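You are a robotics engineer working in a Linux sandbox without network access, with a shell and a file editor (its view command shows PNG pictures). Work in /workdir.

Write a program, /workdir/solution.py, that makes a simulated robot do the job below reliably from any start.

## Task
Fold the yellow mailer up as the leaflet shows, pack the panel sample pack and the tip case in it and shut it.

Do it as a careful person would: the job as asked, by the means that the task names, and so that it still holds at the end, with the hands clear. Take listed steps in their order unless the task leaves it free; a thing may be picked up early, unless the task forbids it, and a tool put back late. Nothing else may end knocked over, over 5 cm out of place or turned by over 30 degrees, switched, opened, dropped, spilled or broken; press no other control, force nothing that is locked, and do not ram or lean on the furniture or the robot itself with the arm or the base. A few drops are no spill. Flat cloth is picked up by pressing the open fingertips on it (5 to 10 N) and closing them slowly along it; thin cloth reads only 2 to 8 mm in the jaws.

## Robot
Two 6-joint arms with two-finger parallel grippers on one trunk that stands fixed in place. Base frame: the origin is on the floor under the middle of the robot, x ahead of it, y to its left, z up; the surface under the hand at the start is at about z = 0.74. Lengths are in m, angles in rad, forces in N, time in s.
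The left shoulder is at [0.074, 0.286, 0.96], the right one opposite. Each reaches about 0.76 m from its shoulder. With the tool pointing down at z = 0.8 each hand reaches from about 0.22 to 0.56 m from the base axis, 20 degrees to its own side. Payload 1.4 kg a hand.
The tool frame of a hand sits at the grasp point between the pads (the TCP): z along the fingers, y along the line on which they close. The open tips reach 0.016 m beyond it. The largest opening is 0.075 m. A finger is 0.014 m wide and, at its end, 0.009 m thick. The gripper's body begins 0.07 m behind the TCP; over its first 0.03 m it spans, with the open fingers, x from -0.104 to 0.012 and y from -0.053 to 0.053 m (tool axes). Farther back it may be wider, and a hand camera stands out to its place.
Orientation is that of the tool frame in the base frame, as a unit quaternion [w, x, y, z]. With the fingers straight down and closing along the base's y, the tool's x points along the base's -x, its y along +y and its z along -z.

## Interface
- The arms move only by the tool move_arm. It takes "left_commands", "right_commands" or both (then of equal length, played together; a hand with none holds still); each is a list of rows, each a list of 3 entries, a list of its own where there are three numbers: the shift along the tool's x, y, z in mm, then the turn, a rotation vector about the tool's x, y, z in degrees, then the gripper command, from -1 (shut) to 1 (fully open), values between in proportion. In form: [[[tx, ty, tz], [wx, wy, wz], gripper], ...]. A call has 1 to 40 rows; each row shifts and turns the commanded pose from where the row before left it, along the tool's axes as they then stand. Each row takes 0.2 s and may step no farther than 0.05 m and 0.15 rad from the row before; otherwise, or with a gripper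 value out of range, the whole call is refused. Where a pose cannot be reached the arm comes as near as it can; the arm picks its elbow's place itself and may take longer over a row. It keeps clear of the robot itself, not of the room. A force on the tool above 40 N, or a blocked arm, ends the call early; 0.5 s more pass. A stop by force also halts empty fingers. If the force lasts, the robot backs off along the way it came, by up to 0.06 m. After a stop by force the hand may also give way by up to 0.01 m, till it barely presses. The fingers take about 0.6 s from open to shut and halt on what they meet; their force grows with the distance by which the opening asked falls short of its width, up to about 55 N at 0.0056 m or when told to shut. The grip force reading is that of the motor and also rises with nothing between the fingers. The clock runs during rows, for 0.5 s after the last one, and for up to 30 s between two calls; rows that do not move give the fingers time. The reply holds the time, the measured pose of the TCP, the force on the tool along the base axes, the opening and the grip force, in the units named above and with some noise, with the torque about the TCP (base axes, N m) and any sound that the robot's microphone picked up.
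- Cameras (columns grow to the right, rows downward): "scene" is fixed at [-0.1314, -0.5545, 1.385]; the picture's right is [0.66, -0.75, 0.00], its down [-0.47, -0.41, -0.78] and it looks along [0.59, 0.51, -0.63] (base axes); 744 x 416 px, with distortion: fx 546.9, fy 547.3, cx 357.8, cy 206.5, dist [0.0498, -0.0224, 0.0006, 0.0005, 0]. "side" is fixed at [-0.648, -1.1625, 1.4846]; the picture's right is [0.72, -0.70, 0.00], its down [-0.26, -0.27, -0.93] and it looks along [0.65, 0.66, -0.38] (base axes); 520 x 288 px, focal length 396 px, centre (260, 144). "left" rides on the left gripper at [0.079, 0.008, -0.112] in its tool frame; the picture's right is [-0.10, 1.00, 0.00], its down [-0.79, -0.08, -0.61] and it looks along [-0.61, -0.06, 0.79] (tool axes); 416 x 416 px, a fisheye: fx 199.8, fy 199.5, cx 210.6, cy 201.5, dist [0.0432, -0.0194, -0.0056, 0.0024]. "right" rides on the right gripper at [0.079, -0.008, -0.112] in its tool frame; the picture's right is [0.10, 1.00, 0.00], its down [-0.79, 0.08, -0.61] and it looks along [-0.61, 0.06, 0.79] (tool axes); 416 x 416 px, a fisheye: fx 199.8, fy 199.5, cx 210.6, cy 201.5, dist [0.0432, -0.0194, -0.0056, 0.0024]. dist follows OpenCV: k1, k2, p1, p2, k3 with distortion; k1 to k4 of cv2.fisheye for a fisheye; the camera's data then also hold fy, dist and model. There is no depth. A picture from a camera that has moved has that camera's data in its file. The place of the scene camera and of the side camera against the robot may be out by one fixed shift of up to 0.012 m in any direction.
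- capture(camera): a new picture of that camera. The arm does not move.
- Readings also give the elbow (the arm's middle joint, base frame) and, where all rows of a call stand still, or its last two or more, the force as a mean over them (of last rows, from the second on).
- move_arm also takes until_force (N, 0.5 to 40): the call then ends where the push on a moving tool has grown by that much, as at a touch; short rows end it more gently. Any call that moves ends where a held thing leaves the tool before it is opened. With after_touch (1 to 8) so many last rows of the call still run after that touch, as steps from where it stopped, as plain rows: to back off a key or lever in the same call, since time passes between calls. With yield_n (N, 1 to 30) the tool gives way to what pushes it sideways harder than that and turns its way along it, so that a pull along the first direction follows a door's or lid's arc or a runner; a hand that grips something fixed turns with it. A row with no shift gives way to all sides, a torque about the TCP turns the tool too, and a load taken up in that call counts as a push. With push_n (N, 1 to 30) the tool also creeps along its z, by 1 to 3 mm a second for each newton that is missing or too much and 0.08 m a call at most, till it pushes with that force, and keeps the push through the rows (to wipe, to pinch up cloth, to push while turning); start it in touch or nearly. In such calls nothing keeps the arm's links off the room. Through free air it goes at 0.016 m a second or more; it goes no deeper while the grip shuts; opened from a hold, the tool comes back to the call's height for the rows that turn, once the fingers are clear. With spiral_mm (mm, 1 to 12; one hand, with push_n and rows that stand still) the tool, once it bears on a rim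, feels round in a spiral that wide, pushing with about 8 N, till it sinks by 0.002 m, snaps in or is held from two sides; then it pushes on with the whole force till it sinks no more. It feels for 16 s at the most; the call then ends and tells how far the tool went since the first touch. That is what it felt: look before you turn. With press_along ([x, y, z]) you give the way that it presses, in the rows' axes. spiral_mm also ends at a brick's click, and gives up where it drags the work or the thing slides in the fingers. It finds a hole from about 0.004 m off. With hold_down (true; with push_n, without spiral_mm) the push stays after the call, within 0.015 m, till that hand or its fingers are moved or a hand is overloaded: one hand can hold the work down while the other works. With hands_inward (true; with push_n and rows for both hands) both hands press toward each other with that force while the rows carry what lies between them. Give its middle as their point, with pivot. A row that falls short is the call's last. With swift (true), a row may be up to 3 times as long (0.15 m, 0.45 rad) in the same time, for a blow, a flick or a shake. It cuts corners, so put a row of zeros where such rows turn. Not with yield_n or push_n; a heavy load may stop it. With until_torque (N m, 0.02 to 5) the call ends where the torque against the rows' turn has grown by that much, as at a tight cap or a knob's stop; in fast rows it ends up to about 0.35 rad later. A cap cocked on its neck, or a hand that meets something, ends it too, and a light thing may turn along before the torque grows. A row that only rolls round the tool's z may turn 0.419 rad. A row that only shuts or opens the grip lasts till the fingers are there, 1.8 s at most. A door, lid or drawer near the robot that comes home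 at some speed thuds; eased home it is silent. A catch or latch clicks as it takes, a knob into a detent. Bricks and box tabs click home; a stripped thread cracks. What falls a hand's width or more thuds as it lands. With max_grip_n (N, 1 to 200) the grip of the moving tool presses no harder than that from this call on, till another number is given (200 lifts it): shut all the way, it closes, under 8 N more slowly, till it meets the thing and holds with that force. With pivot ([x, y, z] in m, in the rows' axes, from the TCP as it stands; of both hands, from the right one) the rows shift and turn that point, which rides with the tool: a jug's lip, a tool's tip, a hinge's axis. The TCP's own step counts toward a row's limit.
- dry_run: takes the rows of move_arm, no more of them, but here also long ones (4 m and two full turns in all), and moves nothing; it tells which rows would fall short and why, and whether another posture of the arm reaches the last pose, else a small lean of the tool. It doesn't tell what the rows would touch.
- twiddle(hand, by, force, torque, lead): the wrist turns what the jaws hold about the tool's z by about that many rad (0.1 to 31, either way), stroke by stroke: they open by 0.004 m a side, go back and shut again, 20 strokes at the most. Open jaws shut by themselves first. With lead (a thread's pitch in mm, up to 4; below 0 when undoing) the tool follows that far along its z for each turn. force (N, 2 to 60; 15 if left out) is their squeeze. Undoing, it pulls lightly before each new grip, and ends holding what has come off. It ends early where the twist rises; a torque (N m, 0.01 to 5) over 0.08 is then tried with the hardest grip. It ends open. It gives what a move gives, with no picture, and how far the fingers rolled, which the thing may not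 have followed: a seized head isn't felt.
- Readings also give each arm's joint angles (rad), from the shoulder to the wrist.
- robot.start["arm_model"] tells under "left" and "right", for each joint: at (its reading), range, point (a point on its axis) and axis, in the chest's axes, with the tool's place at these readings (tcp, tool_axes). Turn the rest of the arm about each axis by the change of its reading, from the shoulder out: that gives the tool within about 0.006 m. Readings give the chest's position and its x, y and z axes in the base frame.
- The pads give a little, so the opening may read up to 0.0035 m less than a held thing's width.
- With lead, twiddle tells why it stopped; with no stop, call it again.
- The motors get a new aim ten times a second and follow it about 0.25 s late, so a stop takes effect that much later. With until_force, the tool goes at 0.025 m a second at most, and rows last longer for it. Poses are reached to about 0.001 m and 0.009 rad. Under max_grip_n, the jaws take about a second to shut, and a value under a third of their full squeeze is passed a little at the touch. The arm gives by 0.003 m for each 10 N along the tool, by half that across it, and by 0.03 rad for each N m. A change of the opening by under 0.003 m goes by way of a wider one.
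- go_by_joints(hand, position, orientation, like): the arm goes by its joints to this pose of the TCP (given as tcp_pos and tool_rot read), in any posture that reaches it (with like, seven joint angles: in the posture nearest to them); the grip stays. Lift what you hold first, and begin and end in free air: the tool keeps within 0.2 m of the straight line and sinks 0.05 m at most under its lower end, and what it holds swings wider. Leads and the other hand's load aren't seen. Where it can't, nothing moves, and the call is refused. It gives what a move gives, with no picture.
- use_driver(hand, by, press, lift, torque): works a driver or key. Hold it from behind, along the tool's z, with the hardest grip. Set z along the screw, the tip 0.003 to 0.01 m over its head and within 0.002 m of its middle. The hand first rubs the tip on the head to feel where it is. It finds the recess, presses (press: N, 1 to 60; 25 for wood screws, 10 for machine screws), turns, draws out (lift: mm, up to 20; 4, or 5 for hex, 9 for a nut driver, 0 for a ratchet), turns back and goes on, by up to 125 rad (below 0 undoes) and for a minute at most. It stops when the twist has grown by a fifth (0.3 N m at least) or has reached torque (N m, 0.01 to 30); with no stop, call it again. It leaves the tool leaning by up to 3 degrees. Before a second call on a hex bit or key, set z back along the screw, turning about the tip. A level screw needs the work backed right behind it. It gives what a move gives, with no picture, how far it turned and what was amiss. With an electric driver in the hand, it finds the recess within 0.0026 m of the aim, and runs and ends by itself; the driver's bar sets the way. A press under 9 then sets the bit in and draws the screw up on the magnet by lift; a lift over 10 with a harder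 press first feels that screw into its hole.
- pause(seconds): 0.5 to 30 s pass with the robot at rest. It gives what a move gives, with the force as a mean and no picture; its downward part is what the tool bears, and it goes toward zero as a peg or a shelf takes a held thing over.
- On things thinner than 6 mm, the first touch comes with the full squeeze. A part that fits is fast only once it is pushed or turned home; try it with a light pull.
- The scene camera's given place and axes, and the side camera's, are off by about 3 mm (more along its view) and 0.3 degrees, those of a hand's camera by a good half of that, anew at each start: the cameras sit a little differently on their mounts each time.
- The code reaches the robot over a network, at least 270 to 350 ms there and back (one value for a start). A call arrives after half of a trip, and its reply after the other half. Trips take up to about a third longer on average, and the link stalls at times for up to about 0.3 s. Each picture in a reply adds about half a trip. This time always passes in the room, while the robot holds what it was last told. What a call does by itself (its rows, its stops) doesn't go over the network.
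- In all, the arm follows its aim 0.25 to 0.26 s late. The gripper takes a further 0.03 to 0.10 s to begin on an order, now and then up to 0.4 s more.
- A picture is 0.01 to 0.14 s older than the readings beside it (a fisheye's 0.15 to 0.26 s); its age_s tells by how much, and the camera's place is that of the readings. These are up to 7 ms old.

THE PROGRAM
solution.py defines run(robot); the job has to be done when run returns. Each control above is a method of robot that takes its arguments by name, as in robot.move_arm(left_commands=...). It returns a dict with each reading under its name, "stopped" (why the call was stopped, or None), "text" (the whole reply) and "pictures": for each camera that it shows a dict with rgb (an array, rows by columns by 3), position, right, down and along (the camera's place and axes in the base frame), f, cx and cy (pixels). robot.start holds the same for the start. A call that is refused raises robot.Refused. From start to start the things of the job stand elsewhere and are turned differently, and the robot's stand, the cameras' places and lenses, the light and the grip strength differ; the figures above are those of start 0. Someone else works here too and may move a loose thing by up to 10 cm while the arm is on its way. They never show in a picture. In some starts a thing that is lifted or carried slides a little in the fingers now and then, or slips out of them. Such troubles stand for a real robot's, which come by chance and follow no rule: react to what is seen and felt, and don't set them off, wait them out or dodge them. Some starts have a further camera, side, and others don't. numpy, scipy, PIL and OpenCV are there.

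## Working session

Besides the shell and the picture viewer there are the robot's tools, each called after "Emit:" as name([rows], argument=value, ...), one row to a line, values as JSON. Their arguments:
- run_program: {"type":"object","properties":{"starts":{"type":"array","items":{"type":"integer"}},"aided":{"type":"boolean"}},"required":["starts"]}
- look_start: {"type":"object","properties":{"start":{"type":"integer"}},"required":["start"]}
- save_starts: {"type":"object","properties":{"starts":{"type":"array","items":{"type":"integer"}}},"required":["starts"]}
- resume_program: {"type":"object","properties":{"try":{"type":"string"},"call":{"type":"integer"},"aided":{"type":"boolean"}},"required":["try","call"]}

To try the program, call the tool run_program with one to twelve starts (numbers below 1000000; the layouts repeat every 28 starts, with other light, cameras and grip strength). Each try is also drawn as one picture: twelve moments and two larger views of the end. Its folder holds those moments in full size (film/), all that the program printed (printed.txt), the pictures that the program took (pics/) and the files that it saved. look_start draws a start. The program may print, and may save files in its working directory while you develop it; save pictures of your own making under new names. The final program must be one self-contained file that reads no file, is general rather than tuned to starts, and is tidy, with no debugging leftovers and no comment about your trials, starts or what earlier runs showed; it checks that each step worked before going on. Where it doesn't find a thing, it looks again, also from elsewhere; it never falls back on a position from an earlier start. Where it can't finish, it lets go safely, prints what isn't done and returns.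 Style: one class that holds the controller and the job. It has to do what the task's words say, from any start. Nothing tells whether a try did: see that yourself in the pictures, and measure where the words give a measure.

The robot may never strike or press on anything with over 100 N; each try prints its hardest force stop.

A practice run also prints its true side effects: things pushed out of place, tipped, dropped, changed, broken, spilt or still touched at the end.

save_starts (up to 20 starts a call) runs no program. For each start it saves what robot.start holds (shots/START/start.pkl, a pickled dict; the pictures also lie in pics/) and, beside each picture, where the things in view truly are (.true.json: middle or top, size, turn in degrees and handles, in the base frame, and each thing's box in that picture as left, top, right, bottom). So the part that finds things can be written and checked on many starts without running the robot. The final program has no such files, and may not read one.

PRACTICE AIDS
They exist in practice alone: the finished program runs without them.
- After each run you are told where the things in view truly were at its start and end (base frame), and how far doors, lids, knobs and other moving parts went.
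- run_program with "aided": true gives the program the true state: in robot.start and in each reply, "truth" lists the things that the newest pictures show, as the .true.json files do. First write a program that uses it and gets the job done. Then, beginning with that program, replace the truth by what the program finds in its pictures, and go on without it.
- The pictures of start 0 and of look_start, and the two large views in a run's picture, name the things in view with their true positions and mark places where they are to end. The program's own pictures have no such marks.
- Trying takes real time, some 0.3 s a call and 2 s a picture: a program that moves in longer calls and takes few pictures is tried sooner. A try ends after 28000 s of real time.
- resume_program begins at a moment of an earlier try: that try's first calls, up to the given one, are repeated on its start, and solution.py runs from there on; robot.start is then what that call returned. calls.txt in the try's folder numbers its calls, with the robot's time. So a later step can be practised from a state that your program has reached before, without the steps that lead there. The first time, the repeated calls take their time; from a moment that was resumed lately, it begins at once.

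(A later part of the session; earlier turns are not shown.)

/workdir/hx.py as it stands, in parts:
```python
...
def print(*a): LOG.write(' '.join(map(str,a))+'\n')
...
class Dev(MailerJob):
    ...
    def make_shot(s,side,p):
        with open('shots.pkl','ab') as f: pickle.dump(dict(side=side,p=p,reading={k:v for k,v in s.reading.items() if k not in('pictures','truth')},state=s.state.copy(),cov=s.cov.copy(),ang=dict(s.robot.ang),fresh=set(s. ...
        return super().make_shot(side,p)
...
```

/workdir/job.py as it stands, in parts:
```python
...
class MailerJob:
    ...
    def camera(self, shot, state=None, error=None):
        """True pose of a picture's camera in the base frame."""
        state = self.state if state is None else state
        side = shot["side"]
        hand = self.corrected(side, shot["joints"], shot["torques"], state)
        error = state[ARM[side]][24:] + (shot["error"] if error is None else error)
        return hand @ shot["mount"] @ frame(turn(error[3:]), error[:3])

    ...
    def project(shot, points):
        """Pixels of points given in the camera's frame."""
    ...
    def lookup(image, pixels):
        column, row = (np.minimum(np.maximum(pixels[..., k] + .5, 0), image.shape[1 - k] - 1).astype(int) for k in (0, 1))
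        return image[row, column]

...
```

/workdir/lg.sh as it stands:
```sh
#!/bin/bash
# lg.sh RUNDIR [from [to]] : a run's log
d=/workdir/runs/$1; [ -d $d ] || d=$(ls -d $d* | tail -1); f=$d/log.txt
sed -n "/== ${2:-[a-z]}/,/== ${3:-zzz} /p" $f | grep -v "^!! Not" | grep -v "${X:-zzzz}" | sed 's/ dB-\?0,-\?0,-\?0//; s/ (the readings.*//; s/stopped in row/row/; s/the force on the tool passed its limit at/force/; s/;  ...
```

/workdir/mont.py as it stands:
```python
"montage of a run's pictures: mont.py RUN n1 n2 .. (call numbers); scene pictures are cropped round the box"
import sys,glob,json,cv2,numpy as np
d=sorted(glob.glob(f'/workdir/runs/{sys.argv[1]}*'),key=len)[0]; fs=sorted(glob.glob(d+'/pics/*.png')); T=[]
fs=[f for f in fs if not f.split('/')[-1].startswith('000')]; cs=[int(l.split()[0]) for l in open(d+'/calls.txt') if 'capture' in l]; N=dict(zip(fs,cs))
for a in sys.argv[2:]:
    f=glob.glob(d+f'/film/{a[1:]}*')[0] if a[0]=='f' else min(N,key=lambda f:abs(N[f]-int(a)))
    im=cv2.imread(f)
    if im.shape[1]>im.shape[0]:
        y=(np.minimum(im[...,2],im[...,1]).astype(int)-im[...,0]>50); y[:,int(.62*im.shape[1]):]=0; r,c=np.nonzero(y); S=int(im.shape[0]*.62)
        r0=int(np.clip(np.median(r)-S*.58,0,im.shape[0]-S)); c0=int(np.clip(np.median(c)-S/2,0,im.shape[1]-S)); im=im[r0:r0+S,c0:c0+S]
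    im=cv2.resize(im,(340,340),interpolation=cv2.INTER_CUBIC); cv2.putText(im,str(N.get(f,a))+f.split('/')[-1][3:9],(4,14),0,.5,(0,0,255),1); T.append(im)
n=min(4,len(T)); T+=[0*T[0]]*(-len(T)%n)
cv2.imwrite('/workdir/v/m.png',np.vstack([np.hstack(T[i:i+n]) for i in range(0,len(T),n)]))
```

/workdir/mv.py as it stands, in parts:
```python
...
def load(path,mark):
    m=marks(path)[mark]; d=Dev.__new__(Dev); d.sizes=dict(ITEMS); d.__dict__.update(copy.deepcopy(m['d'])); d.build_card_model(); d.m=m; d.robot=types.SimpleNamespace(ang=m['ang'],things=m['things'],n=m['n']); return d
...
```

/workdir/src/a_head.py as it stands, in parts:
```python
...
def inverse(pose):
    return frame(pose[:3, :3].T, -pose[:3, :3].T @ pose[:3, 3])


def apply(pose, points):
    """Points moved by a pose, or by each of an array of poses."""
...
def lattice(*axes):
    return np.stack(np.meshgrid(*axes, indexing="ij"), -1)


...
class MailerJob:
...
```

View /workdir/v/a.png

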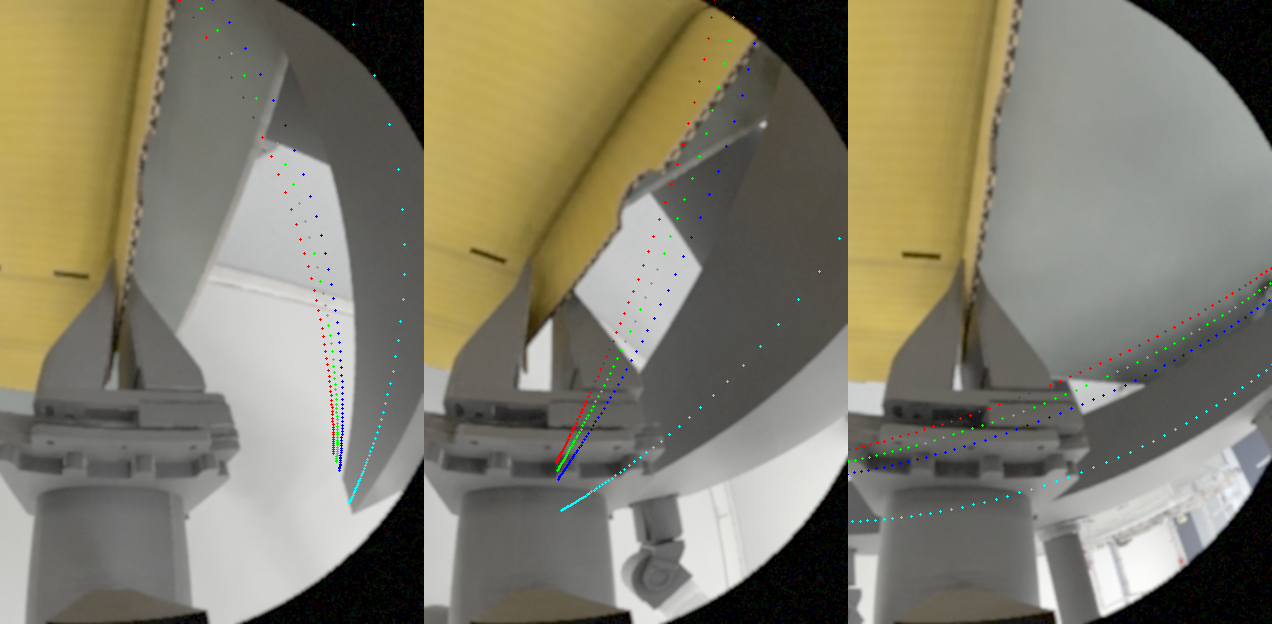

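```bash
cd /workdir && cat > bm.py <<'E'
import pickle,sys,cv2,numpy as np
from hx import *
from mv import *
def shots(d):
    f=open(f'runs/{d}/shots.pkl','rb'); o=[]
    try:
        while 1: o.append(pickle.load(f))
    except EOFError: return o
if __name__=='__main__':
  for run in ('089_start1','089_start13','089_start0'):
    S=shots(run); d=load('runs/'+run,'fbw'); X=np.arange(120,181,3); Z=np.arange(755,870,3); A=np.zeros((len(X),len(Z))); N=A.copy()
    for s in S[16:]:
        d.reading=s['reading']; d.state=s['state']; d.mounts=s['mounts']; d.holding={}
        sh=MailerJob.make_shot(d,s['side'],s['p']); v=inverse(d.camera(sh)); g=np.log(cv2.GaussianBlur(sh['rgb'].mean(2),(0,0),1)+10); g=np.minimum(np.hypot(cv2.Sobel(g,-1,1,0),cv2.Sobel(g,-1,0,1)),.6)
        P=apply(v,lattice(X,np.arange(-380,380,20),Z)); px=d.project(sh,P); ok=(P[...,2]>.4*np.linalg.norm(P,axis=-1))&(np.linalg.norm(px-208,axis=-1)<195)
        A+=(d.lookup(g,px)*ok).sum(1); N+=ok.sum(1)
    A/=N+200
    for lo,hi in ((755,815),(820,870)):
        B=A*((Z>=lo)&(Z<=hi)); o=np.argsort(-B.ravel())[:4]; builtins.print(run,[(int(X[i//len(Z)]),int(Z[i%len(Z)]),round(float(B.ravel()[i]),2)) for i in o])
E
python3 bm.py; W=150 ./lg.sh 089_start3 rfw | head -70
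```

```text
089_start1 [(156, 794, 0.35), (153, 791, 0.34), (153, 794, 0.34), (156, 797, 0.34)]
089_start1 [(153, 857, 0.37), (156, 857, 0.36), (150, 857, 0.36), (147, 854, 0.35)]
089_start13 [(165, 794, 0.37), (168, 797, 0.37), (162, 791, 0.36), (171, 797, 0.35)]
089_start13 [(168, 860, 0.35), (165, 860, 0.34), (171, 860, 0.33), (162, 857, 0.32)]
089_start0 [(159, 797, 0.39), (156, 794, 0.38), (162, 800, 0.36), (162, 797, 0.36)]
089_start0 [(159, 860, 0.36), (156, 860, 0.35), (153, 860, 0.33), (162, 863, 0.33)]
== rfw call 37 t 85 w 142
  STOP#47 row 1 (right hand): force 40 N
!! row 1 (right hand): force 40 N
== rfw2 call 53 t 127 w 179
shut w57.6 g6 #62 36,-113,0 ln-1,-2 F-3,-3,23 
roll w12.0 g0 #65 32,-80,20 ln0,43 F0,1,0 dB-1,-4,-1 F=14
lifted w31.6 g0 #68 31,-68,75 ln1,44 F0,0,-2 dB-1,-4,-1 
== rfw3 call 69 t 160 w 211
shut w52.4 g5 #77 38,-115,-1 ln-1,-3 F-1,-4,17 
roll w49.2 g10 #80 37,-95,41 ln-2,44 F-1,7,16 F=62
lifted w69.0 g0 #83 32,-70,74 ln1,44 F0,1,-2 F=32
== rfw4 call 84 t 185 w 234
shut w47.8 g5 #92 36,-106,-1 ln-1,-3 F-2,-3,18 F=34
roll w9.9 g6 #95 34,-68,12 ln-2,41 F-1,5,5 dB-1,-10,-1 F=126
lifted w29.9 g0 #98 31,-64,74 ln1,44 F-2,1,-2 dB-2,-10,-1 F=66
== fbw call 99 t 210 w 267
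nudged w0.1 g45 #106 84,199,0 ln-6,-15 F3,7,5 dB-13,-10,-1 
stage sample pack 17 [425.  15.] #109 
picked w43.2 g29 #115 -224,-166,9 ln8,1 F-4,-1,1 
down w43.2 g29 #120 -229,-212,9 ln6,3 F6,1,2 
astride w3.7 g1 #128 52,-54,17 ln0,1 F3,-3,1 dB1,-1,0 tilt2 F=89
front w2.4 g59 #132 51,-54,19 ln0,1 F-1,1,0 tilt2 
   see#133 watch  F98/89 
   see#135 watch wrong0.10 [(1086, 0.103), (1099, 0.103)] F98/90 [-6. -7. -3.]
placed w10.4 g59 #135 53,-58,22 ln-4,0 F12,1,7 dB9,-3,-3 tilt4 B=2 o-=3
stage sample pack 32 [ 395. -480.] #135 dB9,-3,-3 tilt4 
picked w43.0 g29 #142 -272,-21,5 ln7,-1 F-5,2,1 F=66 o-=0
down w43.0 g29 #147 187,167,11 ln-7,3 F-1,1,6 
upright front w2.1 g59 #156 -37,-56,26 ln-27,-6 F-3,-4,2 F=83
   see#159 watch wrong0.10 [(507, 0.176), (564, 0.105)] F84/77 [-51.  36. -19.]
placed w5.2 g59 #159 -94,-89,30 ln-32,-4 F9,0,-1 dB-34,-52,-19 tilt3 F=77
   see#161 watch wrong0.11 [(440, 0.167), (487, 0.113)] F84/73 [-48.  31. -20.]
placed w10.6 g60 #161 -93,-87,38 ln-31,-6 F5,-2,1 dB-30,-49,-20 tilt3 F=73
room book -21 [ 308. -237.  741.  -91.] #161 dB-30,-49,-20 tilt3 
   see#164 watch  F84/66 
  SHORT#166 right True row 21 (row 21: the arm would meet the robot's body; short by 0.022 m and 0.0 rad)
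  SHORT#169 right True row 1 (row 1: the arm would meet the robot's body; short by 0.005 m and 0.0 rad)
  SHORT#170 right True row 1 (row 1: the arm would meet the robot's body; short by 0.015 m and 0.0 rad)
!! the right arm fell short.
== fbw2 call 175 t 386 w 477
  SHORT#179 left  True row 1 (row 1: the arm would meet the robot's body; short by 0.01 m and 0.0 rad)
  SHORT#180 left  True row 1 (row 1: the arm would meet the robot's body; short by 0.022 m and 0.017 rad)
!! the left arm fell short.
== fbw3 call 185 t 413 w 507
  SHORT#187 left  True row 14 (row 14: the arm would meet the robot's body; short by 0.004 m and 0.017 rad)
  SHORT#190 left  True row 1 (row 1: the arm would meet the robot's body; short by 0.009 m and 0.0 rad)
  SHORT#191 left  True row 1 (row 1: the arm would meet the robot's body; short by 0.021 m and 0.017 rad)
!! the left arm fell short.
== fbw4 call 196 t 440 w 532
  SHORT#200 left  True row 1 (row 1: the arm would meet the robot's body; short by 0.008 m and 0.0 rad)
  SHORT#201 left  True row 1 (row 1: the arm would meet the robot's body; short by 0.02 m and 0.017 rad)
!! the left arm fell short.
== end call 207 t 473 w 568 rss 246
```

```bash
cd /workdir && python3 mont.py 089_start3 106 132 133 135 156 159 161 164
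```

```text
(no output)
```

View /workdir/v/m.png

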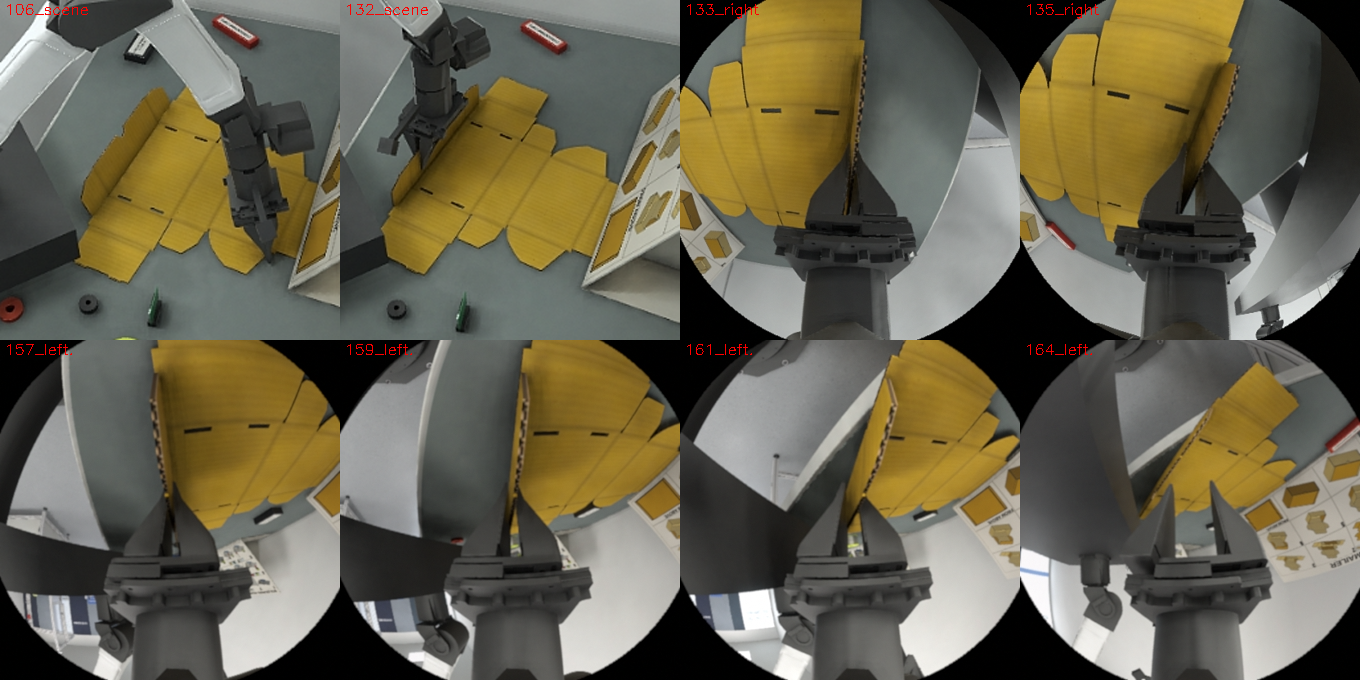

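```bash
cd /workdir && for s in 1 13 0 19; do echo "#### $s"; W=170 ./lg.sh 089_start$s frw | grep -v "^wing90\|^wall\|^placed"; done
```

```text
#### 1
== frw call 485 t 1109 w 1438
room wing 24 [ 424.  -40.  740. -109.] #495 dB-3,-5,0 
  STOP#502 row 4 (right hand): the held thing left the tool
pinched w5.2 g7 #504 57,62,100 ln55,6 F1,-1,0 dB-5,-2,-0 w+=172
 end #508 dB-0,-4,-1 w+=99
== ftf call 508 t 1157 w 1492
room tuck 23 [ 363. -112.  740.  -88.] #511 
   see#514 watch wrong0.06 [(510, 0.061), (506, 0.061), (485, 0.061)]  
lid w2.1 g58 #520 -64,64,109 ln-66,6 F-2,-3,0 dB-2,-3,-0 
tuck w0.3 g44 #537 17,57,174 ln19,-35 F2,5,12 dB-3,-11,-3 tuck=47
reached 88 #537 dB-3,-11,-3 
   see#543 watch wrong0.06 [(214, 0.056), (209, 0.053), (188, 0.053)] tuck33/24 t+84/90 
 end #543 tuck=24
== ftf2 call 543 t 1227 w 1578
room tuck 21 [ 348. -114.  740.  -93.] #543 
   see#546 watch  tuck33/24 t+83/90 
lid w2.1 g58 #549 -63,65,111 ln-66,8 F-1,-2,1 dB-3,-2,-0 lid=-4 tuck=20
   see#551 watch wrong0.07 [(329, 0.065), (326, 0.062)] tuck33/20 t+83/90 
tuck w0.3 g44 #566 14,57,174 ln19,-34 F2,4,12 dB-2,-9,-3 lid=-2 tuck=45
reached 88 #566 dB-2,-9,-3 
   see#569 watch  t+83/90 
   see#572 watch  t+82/90 
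 end #572 tuck=20
== ftf3 call 572 t 1278 w 1642
room tuck 22 [ 338. -113.  740.  -96.] #572 
   see#575 watch wrong0.01  t+81/90 
lid w2.4 g58 #579 -63,65,109 ln-66,9 F1,0,0 dB-3,-4,-1 lid=-4
   see#581 watch  t+81/90 
tuck w0.3 g44 #595 13,59,175 ln20,-34 F3,6,13 dB-2,-8,-2 tuck=47
reached 87 #595 dB-2,-8,-2 
   see#598 watch  t+81/90 
   see#601 watch wrong0.03  t+81/90 
 end #601 lid=-1 tuck=21
== ftf4 call 601 t 1330 w 1701
room tuck 21 [ 331. -110.  740.  -97.] #601 
   see#604 watch wrong0.01  t+80/90 
lid w2.3 g58 #608 -63,66,108 ln-66,9 F0,3,0 lid=-3
   see#610 watch  t+80/90 
tuck w0.3 g45 #622 19,38,163 ln18,-29 F-1,5,5 dB-1,-6,-2 tuck=108
reached 108 #622 dB-1,-6,-2 
   see#625 watch  tuck84/90 t+80/90 
   see#628 watch wrong0.03  lid-5/1 tuck83/61 t+80/90 
 end #628 dB-3,-2,1 lid=1 tuck=61
== flw call 628 t 1378 w 1758
room last wing -38 [ 325. -110.  740. -100.] #628 dB-3,-2,1 
!! the wall is out of the right hand's reach.
   see#630 watch wrong0.05 [(149, 0.05), (144, 0.05), (123, 0.05)] tuck82/61 t+80/90 
   see#633 watch  tuck71/61 t+80/90 
   see#636 achieve  t+80/90 
== flw2 call 636 t 1396 w 1773
room last wing -38 [ 325. -108.  740. -100.] #636 
!! the wall is out of the right hand's reach.
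   see#639 achieve  t+79/90 
== flw3 call 639 t 1405 w 1780
room last wing -38 [ 325. -108.  740. -100.] #639 
!! the wall is out of the right hand's reach.
  SHORT#640 right True row 7 (row 7: joint 4 at its end; short by 0.012 m and 0.0 rad)
   see#641 watch  t+79/90 
   see#644 achieve  t+79/90 
== flw4 call 644 t 1416 w 1790
room last wing -38 [ 325. -108.  740. -100.] #644 
!! the wall is out of the right hand's reach.
  SHORT#645 right True row 7 (row 7: joint 4 at its end; short by 0.011 m and 0.0 rad)
   see#646 watch  t+79/90 
   see#649 achieve  t+79/90 
== end call 650 t 1432 w 1803 rss 239
#### 13
== frw call 475 t 1073 w 1398
room wing 18 [ 334. -123.  742. -107.] #475 
pinched w5.5 g16 #491 55,58,104 ln55,6 F1,3,0 lid=-0 w+=172
 end #495 w+=98
== ftf call 495 t 1112 w 1438
room tuck 19 [ 334. -121.  742. -107.] #495 
   see#501 watch wrong0.05  t+85/92 
lid w2.4 g52 #505 -63,64,108 ln-66,7 F0,-5,0 lid=-3
   see#507 watch  t+85/92 
tuck w0.0 g40 #521 10,53,174 ln21,-34 F2,5,14 dB-2,-6,-4 lid=0 w-=3 tuck=47 t+=92
reached 89 #521 dB-2,-6,-4 
   see#524 watch  t+85/92 
   see#527 watch wrong0.06 [(222, 0.062), (217, 0.062), (196, 0.062)] tuck35/25 t+84/92 
 end #527 w-=1 tuck=25
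== ftf2 call 527 t 1174 w 1509
room tuck 23 [ 324. -121.  742. -111.] #527 
   see#530 watch wrong0.03  tuck35/25 t+83/92 
lid w2.4 g51 #536 -63,65,111 ln-66,7 F1,-2,0 lid=-4 tuck=22
   see#538 watch wrong0.06 [(328, 0.064), (327, 0.059)] tuck35/21 t+83/92 
tuck w0.0 g39 #551 10,54,176 ln21,-34 F2,5,14 dB-4,-4,-1 tuck=56
reached 86 #551 dB-4,-4,-1 
   see#554 watch  t+83/92 
   see#557 watch wrong0.08 [(205, 0.085), (201, 0.084), (180, 0.084)] lid-6/1 tuck54/30 t+83/92 
 end #557 lid=1 tuck=30
== flw call 557 t 1226 w 1574
   see#560 watch  lid-6/1 tuck54/30 t+82/92 
   see#567 watch wrong0.03  lid-6/1 t+81/92 
room last wing 23 [ 390. -143.  742.  -75.] #567 
   see#569 watch  t+82/92 
  SHORT#574 left  True row 4 (row 4: the arm would meet the other arm; short by 0.01 m and 0.0 rad)
   see#576 watch  t+81/92 
   see#578 watch wrong0.04  tuck54/30 t+81/92 
pinched w5.1 g11 #585 -56,61,104 ln-66,6 F-1,1,0 dB4,0,-0 w-=172
   see#589 watch wrong0.02  tuck50/30 t+81/92 
 end #589 B=85 w-=98
== sl call 589 t 1290 w 1648
room shut 13 [ 392. -146.  742.  -76.] #589 
   see#593 watch  tuck50/30 t+82/91 
   see#595 watch  tuck49/27 t+82/91 
astride w45.7 g1 #598 0,60,163 ln25,1 F1,-6,5 lid=4 tuck=98
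e48 w31.7 g1 #600 -2,-20,116 ln27,-18 F1,0,3 lid=54 tuck=96
e36 w31.7 g1 #604 -1,-21,103 ln30,-31 F-1,1,1 dB0,13,0 lid=65 tuck=82
e25 w31.6 g0 #606 0,-28,89 ln34,-41 F0,-1,3 dB0,13,0 lid=73
e16 w32.9 g0 #608 -1,-29,81 ln26,-17 F-1,-4,1 dB0,13,0 lid=80 tuck=56
pressed w62.1 g0 #613 -2,-40,61 ln26,-4 F0,-2,12 dB0,13,0 lid=93 tuck=10
   see#615 watch  t+82/90 
   see#617 act  t+82/90 
 end #617 lid=56 tuck=33
== sl2 call 617 t 1346 w 1709
room shut 8 [ 405. -140.  742.  -75.] #617 
   see#619 watch  t+82/90 
astride w32.0 g1 #622 -1,-27,104 ln28,-27 F0,1,0 dB3,6,-0 lid=75 tuck=40
e48 w32.0 g1 #623 -1,-27,104 ln28,-27 F0,1,0 dB3,6,-0 
e36 w31.9 g0 #626 0,-22,103 ln29,-30 F-1,-4,2 dB3,11,1 
e25 w31.9 g0 #628 -1,-28,87 ln32,-40 F2,-1,3 dB3,11,1 lid=85
e16 w32.6 g0 #630 -1,-29,81 ln26,-16 F0,-3,2 dB4,12,1 lid=83
pressed w62.6 g0 #635 -2,-43,61 ln25,-3 F0,-2,16 dB3,12,1 lid=93 tuck=8
   see#637 watch  t+82/90 
   see#639 act  t+82/90 
 end #639 lid=57 tuck=30
== sl3 call 639 t 1383 w 1752
room shut 3 [ 417. -138.  742.  -75.] #639 
   see#641 watch  t+82/90 
  SHORT#642 right True row 16 (row 16: joint 4 at its end; short by 0.004 m and 0.035 rad)
  SHORT#643 right True row 1 (row 1: joint 4 at its end; short by 0.004 m and 0.052 rad)
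astride w31.6 g1 #646 -3,-30,102 ln29,-29 F1,2,0 dB3,5,-0 lid=77 tuck=38
e48 w31.6 g1 #647 -3,-30,102 ln29,-29 F1,2,0 dB3,5,-0 
e36 w31.6 g1 #651 -1,-22,102 ln29,-30 F-1,-2,0 dB2,11,-0 
e25 w31.5 g0 #654 0,-28,89 ln33,-41 F-1,2,0 dB2,11,-0 lid=85
e16 w32.5 g0 #656 -1,-31,79 ln26,-16 F0,-3,1 dB3,12,-0 
pressed w61.6 g0 #661 -3,-44,62 ln26,-3 F2,-3,14 dB3,12,-0 lid=93 tuck=7
   see#663 watch  t+82/90 
   see#665 act  t+82/90 
 end #665 lid=58 tuck=28
== sl4 call 665 t 1425 w 1803
room shut -4 [ 430. -133.  742.  -75.] #665 
   see#667 watch  t+82/90 
  SHORT#668 right True row 15 (row 15: joint 4 at its end; short by 0.007 m and 0.07 rad)
  SHORT#669 right True row 1 (row 1: joint 4 at its end; short by 0.009 m and 0.07 rad)
  SHORT#670 right True row 1 (row 1: joint 4 at its end; short by 0.007 m and 0.07 rad)
  SHORT#671 right True row 1 (row 1: joint 4 at its end; short by 0.007 m and 0.07 rad)
astride w32.5 g0 #672 -1,-30,103 ln29,-31 F0,2,0 dB3,7,0 lid=76 tuck=38
e48 w32.5 g0 #673 -1,-30,103 ln29,-31 F0,2,0 dB3,7,0 
e36 w31.0 g0 #676 1,-23,103 ln29,-32 F-1,-5,0 dB3,12,0 
e25 w32.3 g0 #678 -1,-27,87 ln32,-41 F1,-1,3 dB3,14,0 lid=85
e16 w32.3 g0 #680 0,-31,83 ln26,-17 F0,-3,1 dB3,14,0 lid=82
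pressed w62.4 g0 #685 -1,-45,61 ln26,-4 F2,-2,16 dB3,14,0 lid=93 tuck=8
   see#687 watch  t+82/90 
   see#689 act  t+82/90 
 end #689 lid=58 tuck=28
== end call 690 t 1470 w 1855 rss 250
#### 0
== frw call 506 t 1142 w 1501
room wing 28 [ 378. -131.  743.  253.] #513 
   see#521 watch  t-83/89 
   see#523 watch  t-83/89 
pinched w3.9 g46 #530 56,57,104 ln55,5 F2,3,0 lid=-0 w+=172
   see#534 watch  t-83/89 
 end #534 B=87 w+=98
== ftf call 534 t 1204 w 1575
   see#537 watch wrong0.04  t-83/89 
room tuck 31 [ 362. -148.  743.  262.] #537 
   see#540 watch wrong0.05 [(532, 0.051), (527, 0.051), (506, 0.051)]  
lid w2.2 g55 #548 -63,63,111 ln-66,4 F1,1,-1 dB-3,2,1 
tuck w0.0 g43 #565 13,52,174 ln19,-35 F1,5,12 dB-4,-7,-5 w-=4 tuck=43
reached 85 #565 dB-4,-7,-5 
   see#571 watch wrong0.06 [(221, 0.064), (216, 0.066), (195, 0.065)] tuck35/22 
 end #571 w-=1 tuck=22
== ftf2 call 571 t 1272 w 1660
room tuck 28 [ 351. -148.  743.  257.] #571 
   see#574 watch wrong0.07 [(216, 0.065), (212, 0.065), (191, 0.065)] tuck35/22 
lid w2.2 g55 #578 -64,61,108 ln-66,4 F0,5,1 
   see#580 watch wrong0.04  tuck35/22 
tuck w0.0 g42 #593 23,16,153 ln17,-25 F-1,1,3 dB-2,-5,-2 tuck=114
reached 111 #593 dB-2,-5,-2 
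   see#596 watch  tuck84/91 
   see#599 watch wrong0.01  t+84/90 tuck84/65 
 end #599 tuck=65
== flw call 599 t 1320 w 1718
   see#602 watch wrong0.02  t+83/90 tuck85/65 
   see#607 watch wrong0.03  tuck85/65 
room last wing 23 [ 390. -144.  743.  285.] #607 
   see#609 watch  t+83/90 
   see#615 watch wrong0.01  t+83/91 w+97/87 
   see#617 watch wrong0.04  t+83/91 tuck85/65 w+97/86 
  STOP#622 row 4 (left hand): the held thing left the tool
pinched w4.6 g8 #624 -57,57,103 ln-65,4 F-2,-1,0 w-=172
   see#628 watch  t+83/91 w+97/86 
 end #628 w-=98 lid=-0
== sl call 628 t 1380 w 1795
room shut 13 [ 392. -148.  743.  284.] #628 
   see#632 watch  t+83/89 w+97/86 
   see#634 watch  t+83/89 tuck65/52 w+93/86 
astride w45.7 g1 #636 0,51,162 ln25,1 F1,4,3 tuck=104
e48 w32.3 g2 #638 -1,-11,123 ln27,-21 F-1,3,3 lid=41 tuck=115
  STOP#639 row 4 (right hand): the held thing left the tool
e36 w31.8 g2 #642 0,-26,99 ln29,-31 F-1,-4,1 lid=60 tuck=112
e25 w31.3 g1 #644 0,-31,86 ln32,-40 F0,-2,4 lid=69
e16 w33.5 g0 #646 0,-30,82 ln26,-16 F-1,-2,2 dB-1,7,0 lid=76 tuck=95 w+=89
pressed w62.3 g0 #651 -2,-40,57 ln26,-4 F1,-2,15 dB-1,7,0 lid=95 tuck=84
   see#653 watch  t+83/89 lid88/95 tuck95/84 
   see#655 act  t+83/89 lid88/95 tuck95/84 
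!! The mailer is folded, packed and shut.
== end call 656 t 1438 w 1863 rss 239
#### 19
== frw call 419 t 965 w 1297
room wing 33 [ 391.   -9.  740. -128.] #419 
  STOP#433 row 4 (right hand): the held thing left the tool
pinched w4.5 g5 #435 59,59,100 ln54,7 F1,0,0 dB-6,-3,0 w+=172
 end #439 dB-1,-3,-0 w+=99
== ftf call 439 t 1006 w 1351
   see#442 watch  t+84/92 
room tuck 32 [390.  -9. 740. -99.] #442 dB-2,-3,-1 
   see#445 watch  t+84/92 
   see#447 watch  t+84/92 
lid w2.0 g55 #452 -65,62,111 ln-66,5 F-1,0,3 t-=91
   see#454 watch  t+83/92 
tuck w0.2 g40 #469 12,50,173 ln20,-33 F4,6,10 dB-4,-7,-5 lid=1 w-=4 tuck=40
reached 90 #469 dB-4,-7,-5 
   see#472 watch  t+83/92 
   see#475 watch wrong0.03  t+83/92 tuck29/20 
 end #475 w-=1 tuck=20
== ftf2 call 475 t 1074 w 1431
room tuck 18 [ 379.   -8.  740. -103.] #475 
   see#478 watch  t+83/92 tuck28/20 
lid w2.6 g55 #483 -63,61,109 ln-66,5 F-1,4,0 lid=-1
   see#485 watch wrong0.03  t+83/92 tuck28/20 
tuck w0.2 g39 #497 20,22,156 ln19,-26 F-2,3,4 dB-0,-5,-2 tuck=113
reached 110 #497 dB-0,-5,-2 
   see#500 watch  t+83/92 tuck84/91 
   see#503 watch wrong0.03  t+82/92 tuck83/64 
 end #503 lid=1 tuck=64
== flw call 503 t 1126 w 1493
   see#506 watch  t+82/92 tuck83/64 
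   see#513 watch  t+82/92 w+99/85 tuck83/64 
room last wing 33 [395. -13. 740. -73.] #513 dB-4,1,-0 
   see#515 watch  t+82/92 w+99/85 tuck83/64 
  STOP#520 row 4 (left hand): the held thing left the tool
pinched w4.7 g7 #522 -58,61,99 ln-66,3 F0,0,1 dB4,3,-1 w-=172
   see#526 watch wrong0.01  t+82/93 w+99/85 
 end #526 B=88 lid=-1 w-=99 tuck=61
== sl call 526 t 1175 w 1549
   see#529 watch  t+82/92 w+99/85 
room shut 24 [381. -10. 740. -83.] #529 
   see#532 watch wrong0.03  t+82/91 w+99/85 
   see#534 watch  t+82/91 w+98/85 
astride w45.9 g0 #538 0,51,162 ln25,1 F-2,4,3 t+=91 tuck=105
e48 w32.1 g2 #540 -1,-13,121 ln27,-20 F3,-3,2 w+=88 lid=43 tuck=110
e36 w32.2 g2 #542 0,-24,102 ln28,-31 F-1,-1,4 lid=57
e25 w31.9 g2 #544 -1,-28,88 ln32,-41 F0,-1,4 dB-1,4,-1 lid=67
e16 w31.9 g0 #546 -4,-26,85 ln27,-17 F1,-3,3 dB-1,7,-1 lid=72 tuck=96
pressed w62.0 g0 #551 -5,-38,56 ln26,-5 F3,-3,18 dB-1,7,-1 lid=94 tuck=85
   see#553 watch  t+82/91 w+98/89 lid88/94 tuck95/85 
   see#555 act  t+82/91 w+98/89 lid88/94 tuck95/85 
!! The mailer is folded, packed and shut.
== end call 556 t 1238 w 1616 rss 250
```

```bash
cd /workdir && echo "### 4"; X='^shut\|^lifted' W=140 ./lg.sh 089_start4 fm | head -90; echo "### 9";  X='^shut\|^lifted' W=140 ./lg.sh 089_start9 rfw | head -70
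```

```text
### 4
== fm call 0 t 0 w 1
gauge [ 8.3  2.7 -3.5 -0.6] box [ 401.7   -4.7  743.5 -106.4] {'sample pack': array([340.1, 212.2]), 'tip case': array([476.8, 276.8])}
 end #47 w-=-3
== rfw call 47 t 102 w 180
roll w56.1 g7 #62 35,-106,26 ln0,28 F-1,1,21 F=32 B=3
== rfw2 call 66 t 151 w 217
roll w53.0 g9 #77 35,-106,24 ln1,28 F-4,5,21 F=45 B=3
== rfw3 call 81 t 175 w 244
roll w48.7 g13 #94 35,-102,23 ln0,28 F-2,3,21 F=54 B=3
== rfw4 call 98 t 201 w 272
roll w43.4 g9 #109 34,-96,20 ln0,27 F-1,3,20 F=67 B=3
== fbw call 113 t 228 w 310
stage sample pack 39 [ 590. -300.] #113 
picked w44.8 g28 #119 -194,-117,4 ln19,-20 F-7,1,3 
down w44.8 g29 #124 231,268,11 ln13,-24 F3,-8,9 
astride w2.9 g9 #134 -61,-51,26 ln0,-1 F-2,-3,7 dB1,4,1 F=89 B=2
front w2.5 g59 #138 -62,-55,19 ln0,0 F1,1,2 B=0
placed w2.5 g59 #141 -63,-55,19 ln0,0 F2,-2,3 
room book -2 [ 313.  134.  744. -115.] #141 
astride w2.0 g59 #150 -51,-56,18 ln0,1 F0,0,1 dB-1,-4,0 tilt2 
front w2.2 g60 #154 -50,-56,20 ln0,1 F-1,-5,1 dB-1,-3,0 tilt4 B=3
pinned w0.0 g45 #165 58,98,1 ln40,19 F11,2,19 dB-2,-0,-0 tilt4 
swing106 w2.2 g59 #166 -53,77,126 ln0,15 F0,-9,-3 dB-1,63,-0 tilt100 F=5 B=92 lid=8
left w2.2 g59 #169 -53,74,118 ln0,15 F0,-1,6 dB-1,62,-0 tilt98 F=8 B=97 lid=2
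swing128 w2.2 g59 #171 -52,122,99 ln0,13 F-1,-7,3 dB-1,87,-0 tilt127 F=-24 B=125
swing134 w2.2 g59 #172 -52,129,96 ln0,14 F-1,-11,1 dB-0,90,-0 tilt131 B=128
swing140 w2.2 g59 #173 -52,139,87 ln0,14 F0,-10,0 dB-0,95,-0 tilt139 F=-34 B=134 lid=4
swing144 w2.2 g59 #174 -52,148,82 ln0,13 F-1,-11,2 dB-0,100,-0 tilt146 F=-43 lid=10
swing92 w2.2 g59 #177 -54,49,122 ln0,-31 F1,2,-1 dB-3,58,-0 tilt87 F=-28 B=85 lid=2 tuck=3
swing55 w2.2 g59 #179 -55,15,108 ln1,-28 F-3,-4,15 dB-4,42,-0 tilt70 F=-8 o+=-2 B=73
swing30 w2.2 g59 #180 -57,-53,68 ln2,-7 F-2,-1,2 dB-6,-5,-1 tilt31 F=52 o+=2 B=33
swing6 w2.2 g59 #181 -57,-67,25 ln2,4 F-1,-1,3 dB-5,-13,-1 tilt7 F=86 B=8
   see#182 watch wrong0.14 [(877, 0.143), (872, 0.09)] B81/8 
placed w2.2 g59 #182 -54,-53,25 ln2,4 F-1,-1,3 dB-3,1,-0 tilt7 
   see#184 watch wrong0.13 [(892, 0.133), (828, 0.131)] B80/10 
placed w2.2 g59 #184 -55,-53,27 ln2,5 F0,0,3 dB-2,-3,-1 tilt8 
room front 21 [ 317.  102.  744. -109.] #184 dB-2,-3,-1 tilt8 
   see#187 watch wrong0.03 [(192, 0.369), (649, 0.026), (420, 0.22), (526, 0.101), (452, 0.191), (463, 0.155)] F91/46 B-2/26 [10. -4.  1.]
 end #187 dB1,11,1 tilt26 F=46 B=26
== fbw2 call 187 t 396 w 544
   see#189 watch wrong0.02 [(141, 0.373), (385, 0.066), (404, 0.022)] F91/47 B-2/30 [-18.   6.   2.]
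!! the mailer has moved.
   see#191 watch wrong0.04  F91/47 B-2/27 
   see#194 achieve wrong0.04  F98/46 B-4/27 
== fbw3 call 194 t 413 w 589
stage tip case 22 [245. 285.] #194 dB3,-2,1 tilt27 
!! the tip case is not where it was.
   see#199 watch wrong0.06 [(573, 0.102), (601, 0.06), (580, 0.06)] F98/46 B-4/26 [ 8. -8.  3.]
   see#202 achieve wrong0.05 [(186, 0.084), (292, 0.048), (212, 0.043), (284, 0.059), (191, 0.043), (268, 0.049)] F98/46 o+11/1 B-1/27 [ 9. 
== fbw4 call 202 t 449 w 666
!! an item is not in sight.
   see#219 achieve wrong0.03 [(-31, 0.396), (63, 0.224), (95, 0.147), (117, 0.088), (102, 0.076), (174, 0.032)] fe+17/-1 F77/46 o+11/1 B-2/2
== end call 220 t 516 w 782 rss 256
### 9
== rfw call 47 t 108 w 181
roll w0.2 g1 #62 -66,-80,8 ln3,44 F3,0,2 dB-1,-4,1 
== rfw2 call 66 t 158 w 217
roll w3.9 g0 #79 -68,-80,15 ln4,44 F0,1,0 dB-1,-7,2 
== rfw3 call 83 t 190 w 249
  SHORT#88 right True row 4 (row 4: the arm would meet the robot's body; short by 0.003 m and 0.0 rad)
nudged w0.0 g46 #90 174,-7,3 ln-9,0 F3,-2,4 dB-17,3,-1 
== rfw4 call 93 t 212 w 279
roll w8.6 g0 #107 -66,-82,16 ln4,44 F0,-1,1 dB-1,-9,2 F=13
== rfw5 call 111 t 250 w 315
  SHORT#118 right True row 3 (row 3: the arm would meet the robot's body; short by 0.002 m and 0.0 rad)
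nudged w0.2 g44 #120 172,-1,3 ln-9,0 F2,-1,3 dB-20,4,0 
== rfw6 call 123 t 275 w 350
roll w49.5 g11 #136 -64,-97,39 ln2,43 F0,6,16 F=58
== rfw7 call 140 t 311 w 386
roll w2.3 g59 #151 -65,-79,11 ln3,43 F-5,6,1 dB-0,-31,2 F=133
   see#155 watch wrong0.04 [(965, 0.176), (1093, 0.043), (969, 0.135)] F37/93 [ 19. -38.   2.]
 end #155 dB29,31,2 tilt11 
== fbw call 155 t 337 w 422
nudged w0.0 g43 #163 -151,-38,-7 ln0,14 F0,-10,2 dB28,36,0 F=70 B=-0
   see#166 bring  F77/70 
stage sample pack 23 [440. 150.] #166 dB1,3,1 
picked w44.2 g29 #172 -256,104,6 ln7,-3 F0,-1,-1 dB1,3,1 
down w44.2 g28 #177 -275,54,8 ln5,-4 F0,-3,0 dB1,3,1 
stage sample pack 24 [440. 150.] #180 dB1,3,1 
picked w44.1 g28 #185 -272,54,6 ln4,6 F-1,-5,2 dB1,3,1 
down w44.0 g27 #190 -274,54,9 ln5,6 F-1,0,2 dB1,3,1 
stage sample pack 24 [440. 150.] #193 dB1,3,1 
picked w43.2 g28 #198 -276,54,6 ln5,5 F1,5,2 dB1,3,1 
down w43.2 g28 #203 -274,55,8 ln5,6 F0,-3,0 dB1,3,1 
stage sample pack 24 [440. 150.] #206 dB1,3,1 
picked w42.9 g29 #213 -269,58,7 ln5,6 F0,5,2 dB1,3,1 
down w42.9 g28 #218 -270,62,9 ln5,6 F1,2,0 dB1,3,1 
   see#223 watch wrong0.01  F77/70 
upright front w2.4 g59 #226 -37,-55,25 ln-27,-7 F1,3,5 F=83
placed w2.4 g59 #229 -37,-57,25 ln-27,-6 F-4,-2,6 
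room book -1 [ 320. -108.  743.  -81.] #229 
   see#232 watch wrong0.07 [(716, 0.069), (711, 0.069), (690, 0.069)] F84/70 
astride w2.8 g2 #239 48,-53,19 ln0,-1 F-1,1,0 dB-3,-0,1 F=89
front w2.4 g59 #243 47,-52,20 ln0,-1 F-2,2,0 dB-3,-0,1 
pinned w0.3 g40 #253 -59,96,3 ln-40,19 F-11,-2,21 
swing106 w2.4 g59 #254 51,75,125 ln0,14 F1,-8,0 dB-0,60,2 tilt96 F=9 B=96
left w2.4 g59 #257 51,72,124 ln0,15 F0,-2,7 dB1,59,2 tilt94 F=11
swing128 w2.4 g59 #259 51,121,109 ln0,12 F1,-6,3 dB-0,85,1 tilt122 F=-21 B=122
swing134 w2.4 g59 #260 51,136,97 ln0,11 F1,-6,3 dB-0,94,1 tilt132 F=-32 B=132
swing140 w2.4 g59 #261 50,144,90 ln0,10 F0,-6,6 dB0,97,1 tilt138 F=-38 B=137
swing144 w2.4 g59 #262 50,148,86 ln0,10 F0,-5,10 dB-0,100,1 tilt142 o+=-2 F=-42 lid=4
swing148 w2.4 g59 #264 50,158,81 ln0,9 F1,-4,11 dB-1,105,1 tilt150 F=-51 B=139 be+=-2 lid=10
swing92 w2.4 g59 #267 50,49,123 ln0,-32 F-1,4,-2 dB-1,72,1 tilt75 F=-17 B=73 be+=0 lid=1
swing55 w2.4 g59 #269 49,-5,86 ln0,-25 F0,-1,2 dB-2,43,0 tilt40 o+=0 F=25 B=70
swing30 w2.4 g59 #270 50,-43,73 ln0,-11 F1,-3,1 dB-1,5,1 tilt31 F=48
swing6 w2.4 g59 #271 51,-56,29 ln0,0 F0,-2,3 dB-1,-3,1 tilt6 F=83
   see#272 watch wrong0.03  B63/70 
placed w2.4 g59 #272 51,-55,29 ln0,-1 F0,-2,3 dB-0,-2,2 tilt6 
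   see#274 watch wrong0.03  B63/70 
placed w2.4 g58 #274 52,-55,31 ln0,0 F0,-2,4 dB1,-4,2 tilt7 
room front 22 [ 320. -110.  743.  -72.] #274 dB1,-4,2 tilt7 
 end #277 F=26
== ffw call 277 t 592 w 736
room front 33 [ 331. -106.  743.  -69.] #277 
pinned w0.3 g41 #289 -63,21,2 ln-30,-9 F-10,-3,24 
  STOP#292 row 7 (right hand): force 43 N
!! row 7 (right hand): force 43 N
== ffw2 call 300 t 648 w 800
room front 33 [ 331. -105.  743.  -69.] #300 
pinned w0.3 g41 #309 -64,20,2 ln-30,-9 F-10,-3,23 
  STOP#312 row 6 (right hand): force 42 N
!! row 6 (right hand): force 42 N
== ffw3 call 320 t 700 w 857
room front 33 [ 332. -106.  743.  -69.] #320 
```

```bash
cd /workdir && python3 mont.py 089_start4 141 155 182 187 f03 f05 f07 f09; ls runs/089_start4/film; cp v/m.png v/m1.png; python3 mont.py 089_start9 54 62 66 79 107 136 151 155; python3 -c "
import cv2,numpy as np
cv2.imwrite('v/m.png',np.vstack([cv2.imread('v/m1.png'),cv2.imread('v/m.png')]))"
```

```text
00_0s.png
01_25s.png
02_64s.png
03_90s.png
04_132s.png
05_161s.png
06_197s.png
07_225s.png
08_255s.png
09_309s.png
10_404s.png
11_516s.png
```

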